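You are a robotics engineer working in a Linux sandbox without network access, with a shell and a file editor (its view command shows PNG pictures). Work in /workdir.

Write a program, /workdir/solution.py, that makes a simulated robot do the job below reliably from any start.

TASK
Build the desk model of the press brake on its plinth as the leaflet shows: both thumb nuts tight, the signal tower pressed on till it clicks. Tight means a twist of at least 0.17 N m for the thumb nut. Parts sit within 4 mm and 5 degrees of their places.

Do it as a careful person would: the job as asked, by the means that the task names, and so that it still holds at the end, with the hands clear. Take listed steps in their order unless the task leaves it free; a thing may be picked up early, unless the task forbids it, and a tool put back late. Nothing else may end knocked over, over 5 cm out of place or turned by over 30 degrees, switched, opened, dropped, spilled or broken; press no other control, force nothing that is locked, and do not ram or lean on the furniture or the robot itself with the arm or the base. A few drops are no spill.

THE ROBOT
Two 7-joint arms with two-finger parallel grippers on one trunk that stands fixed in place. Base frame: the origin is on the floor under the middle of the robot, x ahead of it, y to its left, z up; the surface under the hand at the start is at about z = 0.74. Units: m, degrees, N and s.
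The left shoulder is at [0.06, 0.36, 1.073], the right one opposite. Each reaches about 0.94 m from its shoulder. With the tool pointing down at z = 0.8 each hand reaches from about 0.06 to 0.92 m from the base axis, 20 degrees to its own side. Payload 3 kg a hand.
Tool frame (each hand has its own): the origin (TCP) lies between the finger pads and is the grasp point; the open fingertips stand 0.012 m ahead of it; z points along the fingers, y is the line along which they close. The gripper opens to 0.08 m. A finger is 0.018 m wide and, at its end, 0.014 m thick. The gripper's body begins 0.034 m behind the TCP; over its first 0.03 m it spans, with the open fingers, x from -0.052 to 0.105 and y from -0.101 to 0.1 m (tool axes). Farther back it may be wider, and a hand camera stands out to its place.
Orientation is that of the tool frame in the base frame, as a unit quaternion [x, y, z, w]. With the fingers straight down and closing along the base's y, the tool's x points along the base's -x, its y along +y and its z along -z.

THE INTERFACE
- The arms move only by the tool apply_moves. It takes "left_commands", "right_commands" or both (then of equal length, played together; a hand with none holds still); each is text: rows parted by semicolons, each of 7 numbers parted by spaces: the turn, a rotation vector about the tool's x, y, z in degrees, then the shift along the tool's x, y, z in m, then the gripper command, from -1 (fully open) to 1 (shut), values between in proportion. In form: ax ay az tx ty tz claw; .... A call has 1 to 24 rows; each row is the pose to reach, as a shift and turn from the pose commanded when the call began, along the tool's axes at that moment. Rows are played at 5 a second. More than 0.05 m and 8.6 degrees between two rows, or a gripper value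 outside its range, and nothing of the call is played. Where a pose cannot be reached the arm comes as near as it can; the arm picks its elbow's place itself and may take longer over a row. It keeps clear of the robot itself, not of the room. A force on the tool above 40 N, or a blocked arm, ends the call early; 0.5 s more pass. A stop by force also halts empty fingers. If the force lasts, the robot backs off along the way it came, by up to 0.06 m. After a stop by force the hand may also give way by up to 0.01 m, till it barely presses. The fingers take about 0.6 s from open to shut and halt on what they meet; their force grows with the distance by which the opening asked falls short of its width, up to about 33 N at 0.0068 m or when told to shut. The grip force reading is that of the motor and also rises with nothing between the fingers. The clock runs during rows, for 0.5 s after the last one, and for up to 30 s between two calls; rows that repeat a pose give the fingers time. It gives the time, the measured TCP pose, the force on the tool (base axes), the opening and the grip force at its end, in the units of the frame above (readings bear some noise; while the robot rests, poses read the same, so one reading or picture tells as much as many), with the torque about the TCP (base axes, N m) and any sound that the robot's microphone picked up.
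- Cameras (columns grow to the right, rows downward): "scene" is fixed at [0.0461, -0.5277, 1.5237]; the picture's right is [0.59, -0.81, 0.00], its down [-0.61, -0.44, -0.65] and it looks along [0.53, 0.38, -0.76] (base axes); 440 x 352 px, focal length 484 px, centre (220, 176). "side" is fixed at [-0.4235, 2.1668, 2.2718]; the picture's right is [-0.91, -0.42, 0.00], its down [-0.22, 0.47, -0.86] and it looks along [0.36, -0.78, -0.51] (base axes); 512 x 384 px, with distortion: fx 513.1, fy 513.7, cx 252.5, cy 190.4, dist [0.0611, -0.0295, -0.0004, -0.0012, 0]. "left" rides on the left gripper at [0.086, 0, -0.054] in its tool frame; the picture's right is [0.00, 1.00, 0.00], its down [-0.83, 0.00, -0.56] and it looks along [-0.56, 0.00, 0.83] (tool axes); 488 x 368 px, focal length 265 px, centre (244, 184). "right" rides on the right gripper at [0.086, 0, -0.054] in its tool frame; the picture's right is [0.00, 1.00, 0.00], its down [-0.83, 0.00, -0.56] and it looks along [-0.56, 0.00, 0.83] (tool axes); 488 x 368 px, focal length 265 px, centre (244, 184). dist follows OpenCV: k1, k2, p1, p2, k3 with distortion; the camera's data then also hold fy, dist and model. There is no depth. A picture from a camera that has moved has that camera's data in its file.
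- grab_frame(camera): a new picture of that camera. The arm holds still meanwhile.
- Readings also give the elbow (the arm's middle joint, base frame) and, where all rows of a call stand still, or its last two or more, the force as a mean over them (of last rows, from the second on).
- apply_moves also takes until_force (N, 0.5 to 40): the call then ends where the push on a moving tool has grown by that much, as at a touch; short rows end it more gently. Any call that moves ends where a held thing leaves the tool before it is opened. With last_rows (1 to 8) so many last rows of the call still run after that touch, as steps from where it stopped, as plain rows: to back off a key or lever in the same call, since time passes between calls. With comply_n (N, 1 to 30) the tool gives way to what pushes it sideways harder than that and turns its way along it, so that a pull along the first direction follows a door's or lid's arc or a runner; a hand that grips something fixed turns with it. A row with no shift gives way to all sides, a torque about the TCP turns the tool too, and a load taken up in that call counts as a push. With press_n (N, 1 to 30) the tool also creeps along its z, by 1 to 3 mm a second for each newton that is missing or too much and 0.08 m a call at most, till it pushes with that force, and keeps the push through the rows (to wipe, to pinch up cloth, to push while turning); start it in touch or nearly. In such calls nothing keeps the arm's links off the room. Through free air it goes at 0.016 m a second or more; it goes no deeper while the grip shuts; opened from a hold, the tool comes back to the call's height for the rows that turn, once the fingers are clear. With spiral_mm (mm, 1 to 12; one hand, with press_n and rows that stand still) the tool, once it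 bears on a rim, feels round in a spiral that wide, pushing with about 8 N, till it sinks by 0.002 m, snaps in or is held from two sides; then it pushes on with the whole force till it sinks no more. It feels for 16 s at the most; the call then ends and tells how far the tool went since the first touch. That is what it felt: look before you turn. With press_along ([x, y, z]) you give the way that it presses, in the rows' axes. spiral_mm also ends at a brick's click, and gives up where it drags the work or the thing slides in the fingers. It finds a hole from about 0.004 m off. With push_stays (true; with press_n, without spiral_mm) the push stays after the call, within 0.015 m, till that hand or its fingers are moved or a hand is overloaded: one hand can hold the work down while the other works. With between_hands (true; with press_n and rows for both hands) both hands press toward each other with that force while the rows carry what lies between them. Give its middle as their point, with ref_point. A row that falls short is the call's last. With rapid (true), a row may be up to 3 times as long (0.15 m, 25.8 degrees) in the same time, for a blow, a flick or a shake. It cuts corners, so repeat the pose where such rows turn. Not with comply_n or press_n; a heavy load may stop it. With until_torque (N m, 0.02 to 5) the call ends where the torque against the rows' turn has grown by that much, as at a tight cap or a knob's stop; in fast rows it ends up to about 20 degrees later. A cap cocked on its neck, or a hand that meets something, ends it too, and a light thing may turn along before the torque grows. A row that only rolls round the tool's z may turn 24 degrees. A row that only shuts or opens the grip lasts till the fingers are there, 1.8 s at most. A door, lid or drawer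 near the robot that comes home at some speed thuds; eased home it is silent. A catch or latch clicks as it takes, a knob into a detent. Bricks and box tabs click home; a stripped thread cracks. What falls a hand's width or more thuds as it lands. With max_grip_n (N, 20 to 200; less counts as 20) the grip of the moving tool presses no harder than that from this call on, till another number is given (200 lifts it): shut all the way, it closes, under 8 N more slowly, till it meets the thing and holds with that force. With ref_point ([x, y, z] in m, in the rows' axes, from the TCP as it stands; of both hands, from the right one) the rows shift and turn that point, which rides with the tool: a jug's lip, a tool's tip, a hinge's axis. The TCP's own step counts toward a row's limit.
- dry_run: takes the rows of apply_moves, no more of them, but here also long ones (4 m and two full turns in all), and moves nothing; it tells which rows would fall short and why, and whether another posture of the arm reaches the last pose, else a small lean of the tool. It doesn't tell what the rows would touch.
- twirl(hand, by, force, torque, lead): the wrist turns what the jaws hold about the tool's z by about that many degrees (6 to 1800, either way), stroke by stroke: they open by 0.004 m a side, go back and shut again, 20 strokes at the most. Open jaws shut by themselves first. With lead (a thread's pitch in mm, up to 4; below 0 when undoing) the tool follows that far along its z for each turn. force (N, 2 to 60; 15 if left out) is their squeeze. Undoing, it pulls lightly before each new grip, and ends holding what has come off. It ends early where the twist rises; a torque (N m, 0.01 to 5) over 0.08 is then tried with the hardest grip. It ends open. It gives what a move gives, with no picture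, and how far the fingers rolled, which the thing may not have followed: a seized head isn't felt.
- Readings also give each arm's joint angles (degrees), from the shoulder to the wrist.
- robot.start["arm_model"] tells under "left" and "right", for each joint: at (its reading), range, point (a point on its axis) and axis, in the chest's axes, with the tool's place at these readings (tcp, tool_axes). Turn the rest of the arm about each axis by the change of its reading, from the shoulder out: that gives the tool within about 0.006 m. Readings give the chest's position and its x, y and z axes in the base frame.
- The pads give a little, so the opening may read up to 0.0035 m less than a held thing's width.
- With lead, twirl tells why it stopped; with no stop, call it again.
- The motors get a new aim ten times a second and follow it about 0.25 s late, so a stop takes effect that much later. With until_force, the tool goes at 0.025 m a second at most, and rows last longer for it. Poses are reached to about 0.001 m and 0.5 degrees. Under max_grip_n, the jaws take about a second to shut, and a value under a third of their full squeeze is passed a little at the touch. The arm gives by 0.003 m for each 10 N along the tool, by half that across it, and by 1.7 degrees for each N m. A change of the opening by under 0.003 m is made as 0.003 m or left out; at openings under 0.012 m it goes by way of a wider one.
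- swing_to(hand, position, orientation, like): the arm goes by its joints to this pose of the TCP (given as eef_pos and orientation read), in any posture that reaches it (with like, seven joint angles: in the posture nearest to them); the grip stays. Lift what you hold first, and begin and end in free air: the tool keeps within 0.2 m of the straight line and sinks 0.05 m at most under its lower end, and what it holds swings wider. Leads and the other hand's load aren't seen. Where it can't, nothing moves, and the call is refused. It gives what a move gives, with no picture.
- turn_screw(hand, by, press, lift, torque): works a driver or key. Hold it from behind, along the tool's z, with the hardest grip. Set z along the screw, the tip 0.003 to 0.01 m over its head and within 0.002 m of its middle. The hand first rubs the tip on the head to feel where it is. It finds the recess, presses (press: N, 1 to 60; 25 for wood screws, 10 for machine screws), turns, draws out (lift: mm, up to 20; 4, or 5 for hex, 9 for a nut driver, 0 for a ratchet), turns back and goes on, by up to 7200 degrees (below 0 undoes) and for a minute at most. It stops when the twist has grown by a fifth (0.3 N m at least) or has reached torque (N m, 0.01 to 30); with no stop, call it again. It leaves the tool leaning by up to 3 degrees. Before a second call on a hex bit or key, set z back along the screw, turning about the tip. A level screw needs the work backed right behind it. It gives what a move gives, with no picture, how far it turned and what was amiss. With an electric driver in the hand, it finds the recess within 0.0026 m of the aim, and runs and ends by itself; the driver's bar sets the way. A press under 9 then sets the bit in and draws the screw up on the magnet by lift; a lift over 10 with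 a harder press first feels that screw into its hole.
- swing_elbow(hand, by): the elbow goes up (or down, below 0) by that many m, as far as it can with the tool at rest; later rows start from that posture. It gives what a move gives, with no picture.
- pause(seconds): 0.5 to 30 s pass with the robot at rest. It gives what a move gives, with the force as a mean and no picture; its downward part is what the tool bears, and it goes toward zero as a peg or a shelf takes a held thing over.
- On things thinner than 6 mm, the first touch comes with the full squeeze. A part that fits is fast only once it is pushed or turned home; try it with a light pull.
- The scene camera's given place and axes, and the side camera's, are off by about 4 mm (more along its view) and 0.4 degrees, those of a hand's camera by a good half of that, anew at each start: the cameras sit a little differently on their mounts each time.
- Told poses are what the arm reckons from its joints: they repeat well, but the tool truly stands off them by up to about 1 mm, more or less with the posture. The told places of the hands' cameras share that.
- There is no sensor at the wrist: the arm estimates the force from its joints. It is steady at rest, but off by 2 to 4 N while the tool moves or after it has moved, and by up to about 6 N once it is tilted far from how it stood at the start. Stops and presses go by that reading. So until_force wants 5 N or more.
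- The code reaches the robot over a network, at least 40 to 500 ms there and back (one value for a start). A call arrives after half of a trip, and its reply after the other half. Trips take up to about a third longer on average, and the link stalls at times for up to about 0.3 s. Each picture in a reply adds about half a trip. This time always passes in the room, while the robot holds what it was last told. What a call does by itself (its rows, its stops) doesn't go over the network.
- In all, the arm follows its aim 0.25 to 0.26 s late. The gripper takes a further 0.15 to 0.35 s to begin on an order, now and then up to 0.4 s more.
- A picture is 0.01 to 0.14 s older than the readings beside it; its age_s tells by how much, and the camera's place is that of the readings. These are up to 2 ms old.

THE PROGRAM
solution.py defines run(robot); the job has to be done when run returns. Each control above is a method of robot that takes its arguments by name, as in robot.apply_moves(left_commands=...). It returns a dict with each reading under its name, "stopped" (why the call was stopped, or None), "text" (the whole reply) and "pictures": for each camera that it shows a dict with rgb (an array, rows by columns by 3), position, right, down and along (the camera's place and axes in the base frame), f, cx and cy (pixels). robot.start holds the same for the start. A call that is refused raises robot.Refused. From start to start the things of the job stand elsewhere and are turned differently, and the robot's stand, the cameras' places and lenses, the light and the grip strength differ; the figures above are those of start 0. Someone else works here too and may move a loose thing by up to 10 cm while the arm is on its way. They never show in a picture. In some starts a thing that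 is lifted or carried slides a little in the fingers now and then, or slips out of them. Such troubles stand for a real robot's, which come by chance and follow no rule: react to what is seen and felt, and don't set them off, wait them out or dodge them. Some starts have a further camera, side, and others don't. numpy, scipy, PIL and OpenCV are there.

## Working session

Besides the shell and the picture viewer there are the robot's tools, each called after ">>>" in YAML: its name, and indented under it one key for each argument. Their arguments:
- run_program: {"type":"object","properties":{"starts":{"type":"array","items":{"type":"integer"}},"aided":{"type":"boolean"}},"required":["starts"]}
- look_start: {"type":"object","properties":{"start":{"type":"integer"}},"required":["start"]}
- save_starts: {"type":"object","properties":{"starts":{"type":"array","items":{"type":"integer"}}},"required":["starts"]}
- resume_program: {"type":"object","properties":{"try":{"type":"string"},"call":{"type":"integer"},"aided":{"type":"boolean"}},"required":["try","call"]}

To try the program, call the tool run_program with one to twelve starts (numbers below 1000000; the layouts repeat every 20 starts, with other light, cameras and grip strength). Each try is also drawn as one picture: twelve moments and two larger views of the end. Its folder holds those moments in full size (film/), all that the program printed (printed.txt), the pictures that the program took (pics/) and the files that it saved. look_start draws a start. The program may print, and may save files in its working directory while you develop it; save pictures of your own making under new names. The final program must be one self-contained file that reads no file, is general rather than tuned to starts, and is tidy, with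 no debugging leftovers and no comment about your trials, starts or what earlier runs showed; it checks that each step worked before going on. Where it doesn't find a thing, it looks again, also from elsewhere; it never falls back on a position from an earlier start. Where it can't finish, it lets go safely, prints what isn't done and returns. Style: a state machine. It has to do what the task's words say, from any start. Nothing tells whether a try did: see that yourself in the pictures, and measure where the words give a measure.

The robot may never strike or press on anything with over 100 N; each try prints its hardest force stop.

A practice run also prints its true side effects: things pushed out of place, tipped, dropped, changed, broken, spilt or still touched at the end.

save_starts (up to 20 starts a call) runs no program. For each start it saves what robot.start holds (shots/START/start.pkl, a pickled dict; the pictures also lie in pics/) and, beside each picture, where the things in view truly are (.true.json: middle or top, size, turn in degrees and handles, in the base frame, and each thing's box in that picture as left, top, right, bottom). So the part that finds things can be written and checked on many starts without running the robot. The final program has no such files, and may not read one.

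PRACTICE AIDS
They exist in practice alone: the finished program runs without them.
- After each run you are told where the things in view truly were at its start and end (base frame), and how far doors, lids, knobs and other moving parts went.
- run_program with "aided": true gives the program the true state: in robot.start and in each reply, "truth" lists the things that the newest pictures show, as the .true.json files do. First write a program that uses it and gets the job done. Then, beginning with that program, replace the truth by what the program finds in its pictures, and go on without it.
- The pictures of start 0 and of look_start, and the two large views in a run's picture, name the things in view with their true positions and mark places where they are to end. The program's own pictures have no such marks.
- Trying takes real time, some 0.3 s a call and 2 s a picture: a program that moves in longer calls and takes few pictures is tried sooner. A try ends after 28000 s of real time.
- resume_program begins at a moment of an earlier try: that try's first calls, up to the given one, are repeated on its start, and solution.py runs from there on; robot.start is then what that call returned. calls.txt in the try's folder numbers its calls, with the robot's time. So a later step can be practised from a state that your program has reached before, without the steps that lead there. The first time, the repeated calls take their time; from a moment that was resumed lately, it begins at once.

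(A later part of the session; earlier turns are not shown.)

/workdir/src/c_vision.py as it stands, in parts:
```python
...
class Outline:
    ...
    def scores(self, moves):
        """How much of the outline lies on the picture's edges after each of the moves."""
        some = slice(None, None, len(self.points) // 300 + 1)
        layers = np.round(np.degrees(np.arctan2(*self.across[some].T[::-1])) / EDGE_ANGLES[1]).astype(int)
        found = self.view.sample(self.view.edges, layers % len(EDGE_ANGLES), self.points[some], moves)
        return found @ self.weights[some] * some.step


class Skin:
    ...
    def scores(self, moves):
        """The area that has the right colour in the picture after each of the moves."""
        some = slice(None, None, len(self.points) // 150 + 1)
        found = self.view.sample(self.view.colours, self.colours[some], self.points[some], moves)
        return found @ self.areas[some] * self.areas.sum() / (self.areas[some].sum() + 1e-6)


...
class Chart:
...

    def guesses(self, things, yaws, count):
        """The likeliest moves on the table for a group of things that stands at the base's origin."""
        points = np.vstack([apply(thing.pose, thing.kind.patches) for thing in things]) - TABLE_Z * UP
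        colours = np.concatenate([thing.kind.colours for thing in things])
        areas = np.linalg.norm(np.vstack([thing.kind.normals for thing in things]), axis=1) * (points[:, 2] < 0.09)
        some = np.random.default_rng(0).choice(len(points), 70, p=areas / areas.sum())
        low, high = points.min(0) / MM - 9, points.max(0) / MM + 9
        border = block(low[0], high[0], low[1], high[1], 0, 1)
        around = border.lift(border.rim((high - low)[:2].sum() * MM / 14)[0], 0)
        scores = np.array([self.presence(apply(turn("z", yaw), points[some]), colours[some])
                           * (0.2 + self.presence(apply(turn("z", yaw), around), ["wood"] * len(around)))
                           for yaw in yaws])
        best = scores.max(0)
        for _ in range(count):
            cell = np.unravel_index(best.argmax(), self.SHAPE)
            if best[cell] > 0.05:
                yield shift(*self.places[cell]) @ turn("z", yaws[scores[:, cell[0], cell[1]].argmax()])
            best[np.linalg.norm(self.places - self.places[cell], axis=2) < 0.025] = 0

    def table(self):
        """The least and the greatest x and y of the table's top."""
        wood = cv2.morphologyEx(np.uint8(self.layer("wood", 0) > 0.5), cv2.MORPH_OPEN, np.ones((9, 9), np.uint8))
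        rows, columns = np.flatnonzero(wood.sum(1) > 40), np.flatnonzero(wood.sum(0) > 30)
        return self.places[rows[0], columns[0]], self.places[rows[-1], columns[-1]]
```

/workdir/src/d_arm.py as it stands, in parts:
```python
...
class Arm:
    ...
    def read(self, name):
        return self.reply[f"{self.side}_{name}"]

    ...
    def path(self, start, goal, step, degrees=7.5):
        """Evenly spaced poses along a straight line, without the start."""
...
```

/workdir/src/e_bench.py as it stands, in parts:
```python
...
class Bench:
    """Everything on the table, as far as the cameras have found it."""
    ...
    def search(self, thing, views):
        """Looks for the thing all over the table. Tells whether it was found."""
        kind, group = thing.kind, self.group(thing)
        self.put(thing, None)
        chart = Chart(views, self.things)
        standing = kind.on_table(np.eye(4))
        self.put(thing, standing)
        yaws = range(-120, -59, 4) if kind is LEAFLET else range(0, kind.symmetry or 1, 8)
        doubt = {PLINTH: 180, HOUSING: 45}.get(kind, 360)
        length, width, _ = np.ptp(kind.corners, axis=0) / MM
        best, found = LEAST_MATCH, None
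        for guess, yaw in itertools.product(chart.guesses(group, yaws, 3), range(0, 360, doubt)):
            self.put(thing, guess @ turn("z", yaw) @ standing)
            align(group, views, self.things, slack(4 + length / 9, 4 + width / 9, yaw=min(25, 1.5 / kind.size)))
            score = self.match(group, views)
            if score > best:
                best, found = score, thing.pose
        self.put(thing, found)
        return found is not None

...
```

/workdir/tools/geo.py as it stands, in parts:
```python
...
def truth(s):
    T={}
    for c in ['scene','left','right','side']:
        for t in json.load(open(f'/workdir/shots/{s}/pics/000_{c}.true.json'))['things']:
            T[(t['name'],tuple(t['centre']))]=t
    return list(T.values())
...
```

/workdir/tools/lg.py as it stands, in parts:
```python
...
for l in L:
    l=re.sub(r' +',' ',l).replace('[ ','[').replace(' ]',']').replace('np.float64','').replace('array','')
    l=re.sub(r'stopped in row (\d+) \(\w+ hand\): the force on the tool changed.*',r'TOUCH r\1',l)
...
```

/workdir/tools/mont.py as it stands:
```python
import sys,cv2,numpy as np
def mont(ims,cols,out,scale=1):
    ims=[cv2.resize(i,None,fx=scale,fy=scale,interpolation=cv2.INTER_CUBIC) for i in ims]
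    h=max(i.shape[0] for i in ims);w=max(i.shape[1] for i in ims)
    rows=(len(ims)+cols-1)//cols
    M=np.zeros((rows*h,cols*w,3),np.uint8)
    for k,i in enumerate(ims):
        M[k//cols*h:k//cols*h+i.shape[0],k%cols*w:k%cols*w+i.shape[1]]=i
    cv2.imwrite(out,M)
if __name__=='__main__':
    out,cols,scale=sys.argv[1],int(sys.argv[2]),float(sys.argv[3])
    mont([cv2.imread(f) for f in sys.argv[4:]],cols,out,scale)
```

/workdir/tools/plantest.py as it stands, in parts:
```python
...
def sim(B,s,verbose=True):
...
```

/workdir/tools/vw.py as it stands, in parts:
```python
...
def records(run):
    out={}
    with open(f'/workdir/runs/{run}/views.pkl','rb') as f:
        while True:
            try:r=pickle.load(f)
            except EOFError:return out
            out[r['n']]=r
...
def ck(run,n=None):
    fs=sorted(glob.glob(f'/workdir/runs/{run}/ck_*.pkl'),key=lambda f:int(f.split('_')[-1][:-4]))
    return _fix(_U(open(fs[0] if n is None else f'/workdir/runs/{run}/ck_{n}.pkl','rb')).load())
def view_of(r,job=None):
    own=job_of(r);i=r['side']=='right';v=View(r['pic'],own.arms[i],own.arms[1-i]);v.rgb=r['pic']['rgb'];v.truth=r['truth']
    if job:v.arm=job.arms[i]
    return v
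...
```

```bash
cd /workdir && cat tools/data.py; for d in runs/016_*; do echo == $d; grep -h "search\|calibrate" $d/log.txt | sed 's/array//g; s/np.float64//g; s/  */ /g' | cut -c1-170; done | head -150
```

```text
import sys,pickle,types,glob
sys.path[:0]=['/workdir/tools']
from mont import mont
_src=''.join(open(f).read()+'\n\n' for f in sorted(glob.glob('/workdir/src/*.py')))
open('/tmp/all_src.py','w').write(_src)
exec(compile(_src,'/tmp/all_src.py','exec'))
np.set_printoptions(precision=2,suppress=True,linewidth=170)
class FakeArm:
    def __init__(s,side): s.side=side;s.bias=np.zeros(3);s.mount=np.eye(4);s.woods=[]
    def read(s,n): return s.opening
    pose=property(lambda s:pose(s.bias)@s.told)
FAR=FakeArm('x');FAR.told=shift(0,0,-3);FAR.opening=.08
def views_of(f):
    arms={k:FakeArm(k) for k in('left','right')};V=[]
    for p in pickle.load(open(f,'rb')):
        a=arms[p['side']];a.told=p['tool'];a.opening=p['opening'];v=View(p,a,FAR);v.tag=p['tag'];v.truth=p['truth'];v.rgb=p['rgb'];V.append(v)
    return V,arms
NAMES={'model plinth':PLINTH,'model bed':BED,'model die':DIE,'model back gauge':GAUGE,'side frame':FRAME,'tie bar':TIE_BAR,'model ram':RAM,'drive housing':HOUSING,'top cover':COVER,'fence post':POST,'fence panel':PANEL,'thumb nut':NUT}
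def true_things(T):
    out=[]
    for t in T:
        k=NAMES[t['name']];th=Thing(k);th.pose=pose(t['centre'])@turn('z',t['yaw']+90*(k in(FRAME,PANEL)))@pose(-k.middle);out.append(th)
    return out
def draw(v,things,world=None,scale=3,crop=True,col=(0,255,0),pad=25):
    world=world or things
    im=(255*np.clip(v.rgb/np.percentile(v.rgb,99.5),0,1)**.7).astype(np.uint8)
    im=np.ascontiguousarray(cv2.resize(im,None,fx=scale,fy=scale,interpolation=cv2.INTER_CUBIC)[...,::-1]);U=[]
    for t in things:
        eye=apply(inverse(t.pose),v.camera[:3,3]);d=np.linalg.norm(eye-t.kind.middle)
        P=apply(t.pose,np.vstack([p.edges(eye,d/v.focal*2.5)[0] for p in t.kind.prisms]));P=P[v.shows(P,world)]
        uv=(v.project(P)+.5)*scale-.5;U.append(uv)
        for u,w in np.round(uv).astype(int): im[w,u]=col;im[w-1,u]=col
    U=np.vstack(U)
    if crop and len(U):
        a=np.maximum(U.min(0)-pad,0).astype(int);b=(U.max(0)+pad).astype(int);im=im[a[1]:b[1],a[0]:b[0]]
    return im
== runs/016_start100
 search plinth (([ 0.58, -0.03, 0.75]), -84, 0, (0.61), 'truth-est [-1.22 0.25 0. ] yaw -0 tilt 0') 1.9s
 search rack of plates (([0.65, 0.24, 0.75]), -112, 0, (0.49), '') 1.9s
 search rack of frames (([ 0.64, -0.29, 0.75]), -87, 0, (0.57), '') 2.5s
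 search leaflet (([0.92, 0.03, 0.87]), -89, 0, (0.56), '') 1.0s
 calibrate True ['[-2.57 0.41 -1.77 -0.11 0.03 0.07 0.46 -0.27 1.34]', '[-0.48 -0.7 -2.38 -0.08 0.24 0.15 -0.46 0.27 -1.34]'] 1.6s
 search die (([ 0.76, -0.07, 0.75]), 115, 0, (0.49), 'truth-est [-0.23 -0.59 0. ] yaw -0 tilt 0') 0.7s
 search drive housing (([0.46, 0.03, 0.76]), -113, 0, (0.6), 'truth-est [-0.36 0.12 -0.05] yaw -1 tilt 0') 4.3s
 search drive housing (([ 0.44, -0.1 , 0.76]), -165, 0, (0.59), 'truth-est [-0.29 0.81 -0.05] yaw 0 tilt 0') 4.1s
 search top cover (([ 0.48, -0.34, 0.75]), 159, 0, (0.63), 'truth-est [-0.13 0.42 -0.5 ] yaw -0 tilt 0') 0.8s
 search thumb nut (([ 0.75, -0.38, 0.75]), 0, 0, (0.83), 'truth-est [ 0.83 -0.85 0.25] yaw -0 tilt 0') 0.7s
 search thumb nut (([ 0.47, -0.26, 0.75]), -1, 0, (0.81), 'truth-est [ 0.6 -0.38 0.25] yaw -0 tilt 0') 0.5s
 search signal tower (([0.68, 0.09, 0.76]), -3, 0, (0.58), '') 0.9s
== runs/016_start102
 search plinth (([ 0.63, -0.03, 0.75]), 173, 0, (0.66), 'truth-est [ 0.8 -0.75 0. ] yaw 0 tilt 0') 1.8s
 search rack of plates (([0.74, 0.29, 0.75]), -96, 0, (0.57), '') 1.8s
 search rack of frames (([ 0.74, -0.24, 0.75]), -90, 0, (0.52), '') 2.6s
 search leaflet (([ 0.95, -0.05, 0.87]), -97, 0, (0.63), '') 0.9s
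 calibrate True ['[ 0.92 -0.36 2.67 -0.2 -0.02 0.16 0.27 0.21 0.97]', '[-0.77 0.15 0.91 0.11 0.18 0.04 -0.27 -0.21 -0.54]'] 1.9s
 search die (([0.56, 0.25, 0.75]), 15, 0, (0.61), 'truth-est [-0.39 0.16 0. ] yaw 1 tilt 0') 0.8s
 search drive housing (([ 0.53, -0.19, 0.76]), -97, 0, (0.63), 'truth-est [-1.43 0.17 -0.05] yaw -0 tilt 0') 5.6s
 search drive housing (([ 0.61, -0.19, 0.76]), 115, 0, (0.58), 'truth-est [ 0.42 -0.4 -0.05] yaw 1 tilt 0') 5.3s
 search top cover (([ 0.56, -0.28, 0.75]), 175, 0, (0.65), 'truth-est [-0.64 -0.89 -0.5 ] yaw -0 tilt 0') 1.0s
 search thumb nut (([ 0.53, -0.14, 0.75]), 0, 0, (0.78), 'truth-est [-0.51 0.71 0.25] yaw -0 tilt 0') 0.6s
 search thumb nut (([ 0.89, -0.31, 0.75]), 0, 0, (0.74), 'truth-est [-358.53 165.06 0.25] yaw -0 tilt 0') 0.7s
 search signal tower (([0.66, 0.12, 0.76]), -3, 0, (0.59), 'truth-est [-0.6 0.63 -0.5 ] yaw -0 tilt 0') 0.8s
== runs/016_start103
 search plinth (([ 0.81, -0.03, 0.75]), 11, 0, (0.6), 'truth-est [-2.66 0.75 0. ] yaw -0 tilt 0') 1.9s
 search rack of plates (([0.76, 0.22, 0.75]), -91, 0, (0.53), '') 1.9s
 search rack of frames (([ 0.79, -0.29, 0.75]), -105, 0, (0.52), '') 2.2s
 search leaflet (([ 1.06, -0.03, 0.87]), -87, 0, (0.56), '') 0.7s
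 calibrate True ['[ 0.19 -1.06 -0.55 0.06 0.02 0.09 0.11 -0.13 -0.12]', '[-1.05 -0.06 -0.69 0.14 0.07 -0.17 -0.11 0.13 -2.53]'] 1.7s
 search die (([0.61, 0.28, 0.75]), 48, 0, (0.59), 'truth-est [-0.08 0.36 0. ] yaw -0 tilt 0') 0.9s
 search drive housing (([ 0.74, -0.15, 0.76]), -14, 0, (0.42), 'truth-est [-0.29 -0.04 -0.05] yaw 2 tilt 0') 5.8s
 search drive housing (([ 0.61, -0.09, 0.76]), 0, 0, (0.41), 'truth-est [ 0.18 0.81 -0.05] yaw -1 tilt 0') 4.9s
 search top cover (([ 0.61, -0.33, 0.75]), 81, 0, (0.64), 'truth-est [ 0.27 0.1 -0.5 ] yaw -0 tilt 0') 1.1s
 search thumb nut (([0.81, 0.09, 0.75]), 1, 0, (0.74), 'truth-est [-0.53 0.82 0.25] yaw -0 tilt 0') 0.7s
 search thumb nut (([ 0.57, -0.14, 0.75]), 0, 0, (0.72), 'truth-est [-0.37 0.02 0.25] yaw 0 tilt 0') 0.5s
 search signal tower (([0.54, 0.02, 0.76]), 1, 0, (0.49), 'truth-est [-0.35 0.79 -0.5 ] yaw -0 tilt 0') 0.8s
== runs/016_start105
 search plinth (([0.67, 0.05, 0.75]), -159, 0, (0.6), 'truth-est [1.92 0.75 0. ] yaw -0 tilt 0') 1.9s
 search rack of plates (([0.69, 0.34, 0.75]), -121, 0, (0.53), '') 1.7s
 search rack of frames (([ 0.75, -0.21, 0.75]), -96, 0, (0.49), '') 2.3s
 search leaflet (([0.97, 0.12, 0.87]), -91, 0, (0.63), '') 0.8s
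 calibrate True ['[-1.18 -0.84 3.32 0.12 0.03 0.08 -0.2 -0.19 0.06]', '[ 0.81 0.32 2.57 0.29 -0.07 0.33 0.21 0.19 -0.82]'] 1.9s
 search die (([0.48, 0.17, 0.75]), 80, 0, (0.72), 'truth-est [-1.93 0.67 0. ] yaw 0 tilt 0') 0.7s
 search drive housing (([0.49, 0.08, 0.76]), -134, 0, (0.58), 'truth-est [ 0.66 -0.6 -0.05] yaw -0 tilt 0') 4.5s
 search drive housing (([0.53, 0.24, 0.76]), -136, 0, (0.55), 'truth-est [ 1.72 0.46 -0.05] yaw -1 tilt 0') 4.4s
 search top cover (([ 0.58, -0.14, 0.75]), 94, 0, (0.67), 'truth-est [-1.09 0.64 -0.5 ] yaw -0 tilt 0') 1.2s
 search thumb nut (([ 0.46, -0.12, 0.75]), 0, 0, (0.74), 'truth-est [-0.91 -1.22 0.25] yaw 0 tilt 0') 0.6s
 search thumb nut (([ 0.47, -0.22, 0.75]), -1, 0, (0.71), 'truth-est [-0.49 -0.9 0.25] yaw -0 tilt 0') 0.4s
 search signal tower (([0.45, 0.39, 0.76]), 0, 0, (0.27), 'truth-est [-0.56 3.14 -0.5 ] yaw 0 tilt 0') 0.8s
== runs/016_start106
 search plinth (([ 0.66, -0.02, 0.75]), 91, 0, (0.65), 'truth-est [1.31 0.04 0. ] yaw 0 tilt 0') 2.1s
 search rack of plates (([0.66, 0.24, 0.75]), -71, 0, (0.64), '') 2.0s
 search rack of frames (([ 0.68, -0.29, 0.75]), -90, 0, (0.57), '') 2.7s
 search leaflet (([ 0.96, -0.14, 0.87]), -93, 0, (0.67), '') 0.9s
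 calibrate True ['[-1.92 -0.51 0.4 0.11 0.01 -0.04 -0.13 -0.02 0.2 ]', '[ 0.68 0.89 1.26 0.05 0.17 -0.07 0.13 0.01 -0.84]'] 1.7s
 search die (([ 0.51, -0.19, 0.75]), 32, 0, (0.6), 'truth-est [ 0.53 -0.09 0. ] yaw -0 tilt 0') 0.6s
 search drive housing (([0.78, 0.09, 0.76]), 89, 0, (0.6), 'truth-est [ 0.16 0.39 -0.05] yaw -1 tilt 0') 6.4s
 search drive housing (([0.81, 0.01, 0.76]), -82, 0, (0.53), 'truth-est [-0.45 0.49 -0.05] yaw -1 tilt 0') 6.8s
 search top cover (([ 0.49, -0.35, 0.75]), 72, 0, (0.68), 'truth-est [ 0.77 0.46 -0.5 ] yaw 0 tilt 0') 0.8s
 search thumb nut (([ 0.77, -0.1 , 0.75]), 0, 0, (0.87), 'truth-est [0.48 0.73 0.25] yaw 0 tilt 0') 0.6s
 search thumb nut (([ 0.79, -0.41, 0.75]), 0, 0, (0.85), 'truth-est [0.02 0.26 0.25] yaw 0 tilt 0') 0.5s
 search signal tower (([0.45, 0.17, 0.76]), 0, 0, (0.57), '') 0.8s
== runs/016_start107
 search plinth (([0.66, 0.11, 0.75]), 170, 0, (0.72), 'truth-est [0.03 1.08 0. ] yaw -0 tilt 0') 1.6s
 search rack of plates (([0.67, 0.31, 0.75]), -101, 0, (0.55), '') 1.6s
 search rack of frames (([ 0.69, -0.18, 0.75]), -99, 0, (0.66), '') 2.5s
 search leaflet (([0.95, 0.07, 0.87]), -86, 0, (0.65), '') 0.8s
 calibrate True ['[-1.15 0.45 1.65 0.16 0.09 0.36 0.26 -0.21 0.76]', '[-0.39 1.29 -2.61 0.05 -0.03 -0.03 -0.26 0.21 -1.53]'] 1.8s
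 search die (([ 0.49, -0.02, 0.75]), 74, 0, (0.78), 'truth-est [-1.04 0.33 0. ] yaw 0 tilt 0') 0.8s
 search drive housing (([0.6 , 0. , 0.76]), -52, 0, (0.56), 'truth-est [ 0.49 -0.37 -0.05] yaw 1 tilt 0') 5.1s
 search drive housing (([0.44, 0.23, 0.76]), -90, 0, (0.48), 'truth-est [ 1.73 0.27 -0.05] yaw -1 tilt 0') 4.2s
 search top cover (([ 0.49, -0.18, 0.75]), 38, 0, (0.74), 'truth-est [-0.87 -0.01 -0.5 ] yaw 0 tilt 0') 1.0s
 search thumb nut (([ 0.43, -0.08, 0.75]), 0, 0, (0.77), 'truth-est [-0.43 -0.5 0.25] yaw -0 tilt 0') 0.6s
 search thumb nut (([0.51, 0.21, 0.75]), -1, 0, (0.76), 'truth-est [ 0.3 -1.39 0.25] yaw -0 tilt 0') 0.5s
 search signal tower (([0.46, 0.06, 0.76]), -1, 0, (0.61), '') 0.8s
== runs/016_start108
 search plinth (([0.71, 0.02, 0.75]), -87, 0, (0.46), 'truth-est [-2.55 -0.81 0. ] yaw -1 tilt 0') 2.0s
 search rack of plates (([0.74, 0.26, 0.75]), -102, 0, (0.51), '') 1.9s
 search rack of frames (([ 0.77, -0.26, 0.75]), -103, 0, (0.48), '') 2.5s
 search leaflet (([1. , 0.01, 0.87]), -89, 0, (0.53), '') 0.8s
 calibrate True ['[ 0.4 2.43 3.7 0.01 0.21 0.19 -0.43 -0.18 -0.51]', '[-2.23 -3.2 2.78 0.09 -0.02 0.02 0.43 0.17 -1.12]'] 1.8s
 search die (([0.53, 0.21, 0.75]), 62, 0, (0.72), 'truth-est [0.11 0.81 0. ] yaw -0 tilt 0') 0.8s
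 search drive housing (([ 0.82, -0.03, 0.76]), -179, 0, (0.65), 'truth-est [ 1.24 0.03 -0.05] yaw 0 tilt 0') 5.9s
 search drive housing (([ 0.51, -0.11, 0.76]), 115, 0, (0.64), 'truth-est [ 0.92 0.72 -0.05] yaw 1 tilt 0') 4.7s
 search top cover (([ 0.63, -0.37, 0.75]), 101, 0, (0.76), 'truth-est [ 0.1 0.84 -0.5 ] yaw -0 tilt 0') 1.1s
 search thumb nut (([0.59, 0.19, 0.75]), -1, 0, (0.84), 'truth-est [-0.84 0. 0.25] yaw -0 tilt 0') 0.8s
 search thumb nut (([ 0.59, -0.17, 0.75]), 0, 0, (0.83), 'truth-est [-0.53 0.51 0.25] yaw 0 tilt 0') 0.6s
 search signal tower (([0.59, 0.05, 0.76]), 0, 0, (0.61), '') 0.9s
== runs/016_start112
 search plinth (([ 0.71, -0.08, 0.75]), 175, 0, (0.56), 'truth-est [ 0.09 -2.28 0. ] yaw -0 tilt 0') 1.9s
 search rack of plates (([0.66, 0.18, 0.75]), -64, 0, (0.57), '') 2.0s
 search rack of frames (([ 0.72, -0.32, 0.75]), -85, 0, (0.54), '') 2.4s
 search leaflet (([ 0.95, -0.14, 0.87]), -94, 0, (0.73), '') 0.9s
 calibrate True ['[ 0.78 0.85 2.18 -0.1 0.13 -0.02 0.52 0.25 1.3 ]', '[-0.13 1.55 -4.43 0.15 -0.04 0.16 -0.52 -0.26 -1.32]'] 1.8s
 search die (([0.5 , 0.17, 0.75]), 74, 0, (0.73), 'truth-est [-0.54 0.04 0. ] yaw -0 tilt 0') 0.7s
 search drive housing (([ 0.43, -0.06, 0.76]), -114, 0, (0.55), 'truth-est [ 0.02 0.16 -0.05] yaw 0 tilt 0') 4.6s
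 search drive housing (([ 0.56, -0.27, 0.76]), -150, 0, (0.51), 'truth-est [ 0.22 -0.4 -0.05] yaw 1 tilt 0') 4.2s
 search top cover (([ 0.52, -0.4 , 0.75]), 141, 0, (0.64), 'truth-est [ 0.58 -0.14 -0.5 ] yaw 1 tilt 0') 0.8s
 search thumb nut (([ 0.51, -0.01, 0.75]), -1, 0, (0.78), 'truth-est [-0.59 0.38 0.25] yaw 0 tilt 0') 0.6s
 search thumb nut (([ 0.43, -0.17, 0.75]), 0, 0, (0.73), 'truth-est [-0.02 0.17 0.25] yaw 0 tilt 0') 0.4s
 search signal tower (([ 0.5 , -0.13, 0.76]), -1, 0, (0.58), '') 0.8s
== runs/016_start114
 search plinth (([0.75, 0.01, 0.75]), -90, 0, (0.71), 'truth-est [ 1.24 -0.82 0. ] yaw -0 tilt 0') 1.9s
 search rack of plates (([0.64, 0.28, 0.75]), -116, 0, (0.54), '') 1.8s
 search rack of frames (([ 0.8 , -0.26, 0.75]), -90, 0, (0.51), '') 2.2s
 search leaflet (([ 1.02, -0.02, 0.87]), -82, 0, (0.64), '') 0.8s
 calibrate True ['[-0.73 0.49 0.77 0.14 0.03 0.21 -0.22 -0.07 0.02]', '[ 0.67 -1.08 -0.09 -0.07 -0.06 0.01 0.22 0.07 -1.9 ]'] 1.6s
 search die (([ 0.62, -0.01, 0.75]), 91, 0, (0.63), 'truth-est [ 0.21 -0.4 0. ] yaw 0 tilt 0') 0.9s
 search drive housing (([ 0.57, -0.02, 0.76]), 161, 0, (0.51), 'truth-est [-0.06 -0.34 -0.05] yaw -1 tilt 0') 4.5s
 search drive housing (([ 0.86, -0.08, 0.76]), 155, 0, (0.47), 'truth-est [ 0.17 -0.28 -0.05] yaw -2 tilt 0') 4.3s
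 search top cover (([ 0.58, -0.33, 0.75]), 83, 0, (0.64), 'truth-est [-0.23 0.05 -0.5 ] yaw -0 tilt 0') 1.0s
 search thumb nut (([ 0.68, -0.21, 0.75]), 1, 0, (0.77), 'truth-est [-0.03 -0.17 0.25] yaw 0 tilt 0') 0.8s
 search thumb nut (([ 0.58, -0.15, 0.75]), 2, 0, (0.74), 'truth-est [-0.01 -0.16 0.25] yaw -0 tilt 0') 0.6s
 search signal tower (([0.85, 0. , 0.76]), 0, 0, (0.49), '') 0.9s
== runs/016_start115
 search plinth (([ 0.62, -0. , 0.75]), -55, 0, (0.64), 'truth-est [-0.81 -0.98 0. ] yaw -0 tilt 0') 1.9s
 search rack of plates (([0.72, 0.29, 0.75]), -90, 0, (0.52), '') 1.8s
 search rack of frames (([ 0.69, -0.29, 0.75]), -94, 0, (0.5), '') 2.6s
 search leaflet (([ 0.95, -0.07, 0.87]), -88, 0, (0.58), '') 0.9s
 calibrate True ['[-1.19 -1.2 2.38 -0.1 0. 0.08 -0.41 -0.32 -0.19]', '[-0.93 -1.3 -5.08 -0.05 0.02 0.14 0.41 0.32 0.11]'] 1.9s
 search die (([0.66, 0.62, 0.75]), 0, 0, (0.5), 'truth-est [ 122.59 -545.96 0. ] yaw -80 tilt 0') 0.8s
 search drive housing (([ 0.42, -0.1 , 0.76]), 110, 0, (0.56), 'truth-est [-0.53 0.21 -0.05] yaw 0 tilt 0') 4.6s
 search drive housing (([0.57, 0.24, 0.76]), 140, 0, (0.45), 'truth-est [ 0.42 0. -0.05] yaw -5 tilt 0') 4.5s
 search top cover (([ 0.5 , -0.22, 0.75]), 145, 0, (0.68), 'truth-est [ 1.09 0.18 -0.5 ] yaw -0 tilt 0') 1.0s
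 search thumb nut (([ 0.81, -0.09, 0.75]), 1, 0, (0.84), 'truth-est [-0.21 0.12 0.25] yaw 0 tilt 0') 0.6s
 search thumb nut (([ 0.48, -0.11, 0.75]), 1, 0, (0.8), 'truth-est [-0.15 0.37 0.25] yaw -0 tilt 0') 0.5s
 search signal tower (([0.43, 0.1 , 0.76]), 2, 0, (0.34), '') 0.8s
== runs/016_start118
 search plinth (([ 0.6 , -0.04, 0.75]), -90, 0, (0.59), 'truth-est [ 1.11 -0.08 0. ] yaw 0 tilt 0') 2.0s
 search rack of plates (([0.61, 0.19, 0.75]), -98, 0, (0.55), '') 2.0s
 search rack of frames (([ 0.69, -0.28, 0.75]), -78, 0, (0.65), '') 2.7s
 search leaflet (([ 0.92, -0.02, 0.87]), -91, 0, (0.63), '') 1.1s
 calibrate True ['[ 1.54 -0.05 -0.18 0.18 0.26 -0.05 -0.13 -0.02 0.4 ]', '[ 1.12 -0.82 1.26 -0.25 -0.21 0.01 0.13 0.02 -0.32]'] 1.6s
 search die (([ 0.7 , -0.1 , 0.75]), 62, 0, (0.57), 'truth-est [ 0.47 -0.53 0. ] yaw -0 tilt 0') 0.7s
 search drive housing (([ 0.49, -0.02, 0.76]), -172, 0, (0.66), 'truth-est [-0.87 -0.31 -0.05] yaw 0 tilt 0') 4.5s
 search drive housing (([0.45, 0.14, 0.76]), 111, 0, (0.6), 'truth-est [ 0.51 -0.22 -0.05] yaw 0 tilt 0') 4.5s
 search top cover (([ 0.45, -0.3 , 0.75]), 68, 0, (0.74), 'truth-est [ 0.6 -0.6 -0.5] yaw -0 tilt 0') 0.9s
 search thumb nut (([ 0.48, -0.11, 0.75]), 0, 0, (0.83), 'truth-est [0.68 0.13 0.25] yaw 0 tilt 0') 0.7s
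 search thumb nut (([0.41, 0.05, 0.75]), 0, 0, (0.77), 'truth-est [ 0.36 -0.17 0.25] yaw 0 tilt 0') 0.5s
 search signal tower (([0.75, 0.2 , 0.76]), 0, 0, (0.57), '') 0.9s
== runs/016_start119
 search plinth (([ 0.66, -0.05, 0.75]), -7, 0, (0.58), 'truth-est [-3.17 0.01 0. ] yaw 0 tilt 0') 1.9s
 search rack of plates (([0.62, 0.19, 0.75]), -91, 0, (0.49), '') 1.9s
 search rack of frames (([ 0.7 , -0.36, 0.75]), -100, 0, (0.5), '') 2.1s
 search leaflet (([ 0.91, -0.07, 0.87]), -89, 0, (0.59), '') 0.9s
 calibrate True ['[ 1.1 0.5 -1.86 -0.04 0.09 -0.03 0.54 -0.36 0.32]', '[ 0.38 -0.7 -2.5 0.11 0.13 -0.4 -0.53 0.36 -1.15]'] 1.9s
 search die (([0.4 , 0.23, 0.75]), 113, 0, (0.65), 'truth-est [-0.34 1.37 0. ] yaw 0 tilt 0') 0.6s
```

View /workdir/start0/pics/000_scene.png

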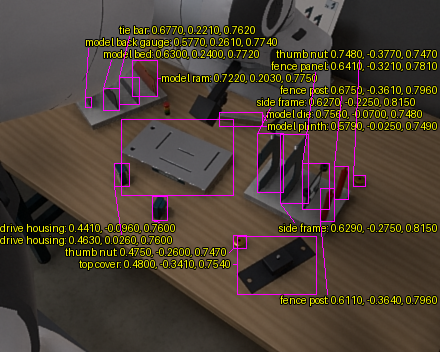

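```bash
cd /workdir && grep -h "search" runs/016_start119/log.txt | tail -6 | sed 's/array//g; s/np.float64//g; s/  */ /g' | cut -c1-170; cat > /tmp/t.py <<'E'
import sys;sys.path[:0]=['/workdir/tools']
from vw import *
from geo import truth
print([ (t['name'],np.round(t['centre'],3)) for t in truth(2) if 'nut' in t['name']])
for r in sorted(glob.glob('runs/016_*'))+sorted(glob.glob('runs/013_*')):
    j=ck(r[5:]);print(r,j.bench.table)
E
python /tmp/t.py; ls runs; python tools/vw.py 016_start115 1 2 3 4
```

```text
 search drive housing (([0.39, 0.06, 0.76]), -113, 0, (0.54), 'truth-est [ 0.82 -0.69 -0.05] yaw -0 tilt 0') 5.4s
 search drive housing (([ 0.62, -0.19, 0.76]), -12, 0, (0.42), 'truth-est [-0.48 -0.14 -0.05] yaw -0 tilt 0') 5.7s
 search top cover (([ 0.5 , -0.39, 0.75]), 6, 0, (0.59), 'truth-est [-0.41 -0.54 -0.5 ] yaw -0 tilt 0') 0.9s
 search thumb nut (([ 0.44, -0.09, 0.75]), 0, 0, (0.74), 'truth-est [-0.76 -1.28 0.25] yaw -0 tilt 0') 0.7s
 search thumb nut (([ 0.56, -0.26, 0.75]), -1, 0, (0.72), 'truth-est [ 0.04 -1.51 0.25] yaw 0 tilt 0') 0.6s
 search signal tower (([0.82, 0.18, 0.76]), -3, 0, (0.53), '') 0.9s
[('thumb nut', array([ 0.53, -0.14,  0.75])), ('thumb nut', array([ 0.89, -0.31,  0.75]))]
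runs/016_start100 (array([ 0.34, -0.64]), array([1.04, 0.56]))
runs/016_start102 (array([ 0.45, -0.59]), array([1.1 , 0.61]))
runs/016_start103 (array([ 0.5 , -0.64]), array([1.1 , 0.56]))
runs/016_start105 (array([ 0.4 , -0.54]), array([1.1 , 0.67]))
runs/016_start106 (array([ 0.39, -0.64]), array([1.09, 0.56]))
runs/016_start107 (array([ 0.4 , -0.54]), array([1.09, 0.66]))
runs/016_start108 (array([ 0.45, -0.59]), array([1.1 , 0.61]))
runs/016_start112 (array([ 0.4 , -0.64]), array([1.09, 0.56]))
runs/016_start114 (array([ 0.49, -0.59]), array([1.1 , 0.61]))
runs/016_start115 (array([ 0.4 , -0.59]), array([1.1 , 0.61]))
runs/016_start118 (array([ 0.34, -0.64]), array([1.04, 0.56]))
runs/016_start119 (array([ 0.35, -0.69]), array([1.05, 0.51]))
runs/013_start24 (array([ 0.4 , -0.64]), array([1.09, 0.56]))
runs/013_start30 (array([ 0.4 , -0.59]), array([1.1 , 0.61]))
runs/013_start36 (array([ 0.4 , -0.64]), array([1.09, 0.56]))
runs/013_start41 (array([ 0.32, -0.69]), array([1.  , 0.51]))
002_start0
003_start11
004_start11
005_start11
006_start11
006_start31
006_start51
006_start71
007_start11
008_start0
008_start1
008_start10
008_start13
008_start15
008_start18
008_start4
008_start5
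008_start6
008_start9
009_start20
009_start21
009_start22
009_start23
009_start24
009_start25
009_start26
009_start27
009_start28
009_start29
010_start30
010_start36
010_start41
011_start36
011_start41
012_start41
013_start24
013_start30
013_start36
013_start41
014_start30
015_start30
016_start100
016_start102
016_start103
016_start105
016_start106
016_start107
016_start108
016_start112
016_start114
016_start115
016_start118
016_start119
```

View /workdir/view/v.png

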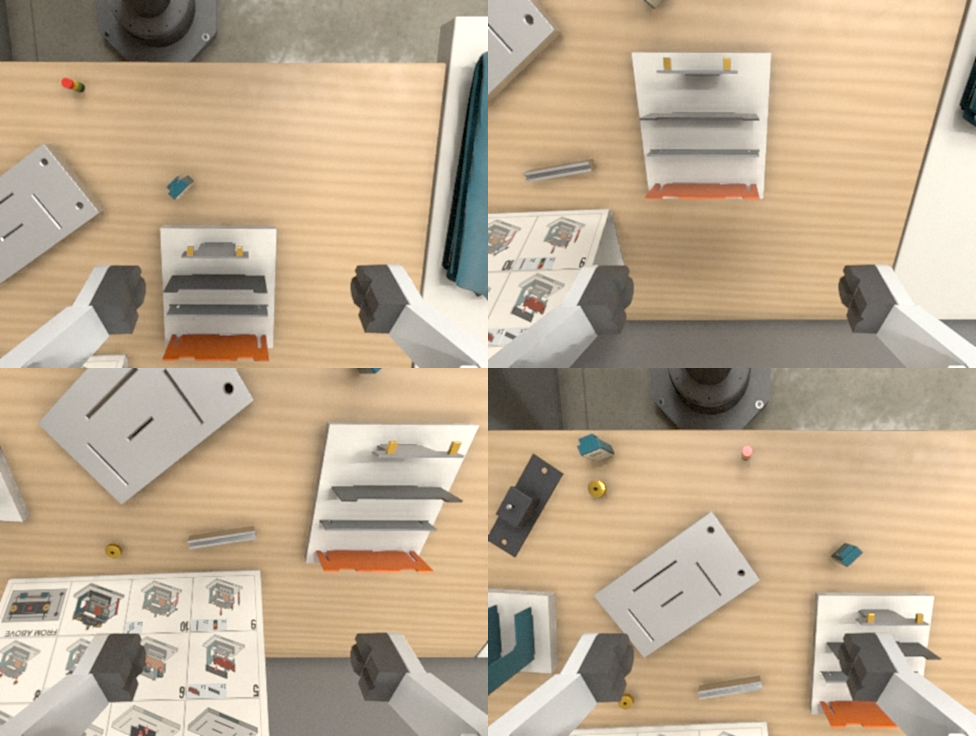

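```bash
cd /workdir && python - <<'E'
import re
p='src/c_vision.py';s=open(p).read()
s=s.replace('''    def guesses(self, things, yaws, count):
''','''    def guesses(self, things, yaws, table, count=3):
''')
s=s.replace('''        best = scores.max(0)
''','''        best = scores.max(0) * ((self.places > table[0] + 0.01) & (self.places < table[1] - 0.02)).all(2)
''')
open(p,'w').write(s)
p='src/e_bench.py';s=open(p).read()
s=s.replace("chart.guesses(group, yaws, 3)","chart.guesses(group, yaws, self.table)")
open(p,'w').write(s)
E
cat > tools/realplan.py <<'E'
import sys;sys.path[:0]=['/workdir/tools']
from vw import *
from plantest import sim
def real(run):
    j=ck(run);B=j.bench
    if run=='016_start115':
        R=records(run);V=[view_of(R[n],j) for n in range(1,9)];B.search(B.parts[2],V)
    fresh=Bench()
    for a,b in zip(B.parts,fresh.parts): a.seat=b.seat
    return B
if __name__=='__main__':
    for s in sys.argv[1:]:
        run=sorted(glob.glob(f'runs/*_start{s}'))[-1][5:];sim(real(run),int(s))
E
(python tools/realplan.py 100 102 103 105 106 107 108 112 & python tools/realplan.py 114 115 118 119 24 30 36 41; wait)
```

```text
100 gauge:l bed:l ASIDE-housi:l die:r frame:r frame:r ram:l bar:l housi:r housi:l cover:r nut:r(3) nut:r(3) post:r/8 post:r/8 tower:l panel:r/16(6) 3s
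114 gauge:l ASIDE-die:r TOW[-6 -4]gauge:r bed:l ASIDE-housi:r/40(4) ASIDE-tower:l/40(6) die:l frame:r frame:r ram:l bar:l housi:l housi:r/8 cover:r nut:l(3) nut:r(3) post:r/27(3) post:r/8 tower:r panel:r/16(6) 5s
102 gauge:l bed:l ASIDE-nut:r/16(4) die:l frame:r frame:r ram:l bar:l housi:r housi:r cover:r nut:l(3) nut:r(3) post:r/8 post:r/8 tower:l panel:r/16(6) 3s
115 gauge:l bed:l ASIDE-nut:r/8 die:l/8(4) frame:r frame:r ram:l bar:l housi:r housi:l cover:r nut:l(3) nut:l(3) post:r/8 post:r/8 tower:l panel:r/16(6) 3s
103 gauge:l/27(3) ASIDE-housi:l TOW[-12   0]gauge:r/16 bed:l ASIDE-housi:r/16 ASIDE-nut:l/8 die:l frame:r frame:r ram:l/8 bar:l housi:l housi:l/27(5) cover:r nut:l(3) nut:r(4) post:r/8 post:r/8 tower:l panel:r/16(6) 5s
118 gauge:l bed:l die:r/16(6) frame:r frame:r ram:l bar:l housi:r/8 housi:r/40(7) cover:r nut:l(3) nut:l(7) post:r/8 post:r/8 tower:l panel:r/16(6) 3s
105 gauge:l TOW[-4 -1]gauge:l bed:l ASIDE-housi:l die:r frame:r frame:r ram:l bar:l housi:l housi:r/16 cover:r nut:l(3) nut:r(3) post:r(3) post:r tower:l FAIL FENCE PANEL 4s
119 gauge:l bed:l ASIDE-housi:r die:l frame:r frame:r ram:l bar:l housi:r housi:r cover:r nut:l(3) nut:r(3) post:r/8 post:r/8 tower:l panel:r/16(6) 2s
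106 gauge:l/40(4) bed:l ASIDE-housi:l ASIDE-housi:l/16(3) die:l frame:r frame:r ram:l bar:l housi:l housi:l/40(7) cover:r nut:r(3) nut:r(4) post:r/8 post:r/8 tower:l panel:r/16(6) 3s
24 gauge:l bed:l ASIDE-nut:l/8 die:l frame:r frame:r ram:l bar:l housi:r housi:l cover:r nut:r(3) nut:r(3) post:r/8 post:r/8 tower:r panel:r/16(6) 3s
30 panel:r/16(6) 0s
36 gauge:l bed:l die:r frame:r frame:r ram:l bar:l housi:l housi:l/16 cover:r nut:r(3) nut:l(3) post:r/8 post:r tower:r FAIL FENCE PANEL 3s
107 gauge:l ASIDE-tower:r TOW[-7 -2]gauge:r bed:l ASIDE-housi:r/8 ASIDE-nut:l/8 die:r frame:r frame:r ram:l bar:l housi:r housi:l cover:r nut:l(3) nut:l(4) post:r/8 post:r tower:l FAIL FENCE PANEL 7s
41 gauge:l bed:l die:r frame:r frame:r ram:l bar:l housi:l housi:l cover:r nut:r(3) nut:l(3) post:r/8 post:r/8 tower:l panel:r/16(6) 2s
108 gauge:l TOW[-3 -3]gauge:l bed:l ASIDE-housi:r/16 ASIDE-tower:l/16 die:l frame:r frame:r ram:l bar:l housi:r housi:r cover:r nut:l(3) nut:r(3) post:r(4) post:r/8 tower:l panel:r/16(6) 5s
112 gauge:r TOW[-2  0]gauge:r bed:l die:r frame:r frame:r ram:l bar:l housi:r housi:r cover:r nut:r(3) nut:l(3) post:r/8 post:r tower:r FAIL FENCE PANEL 4s
```

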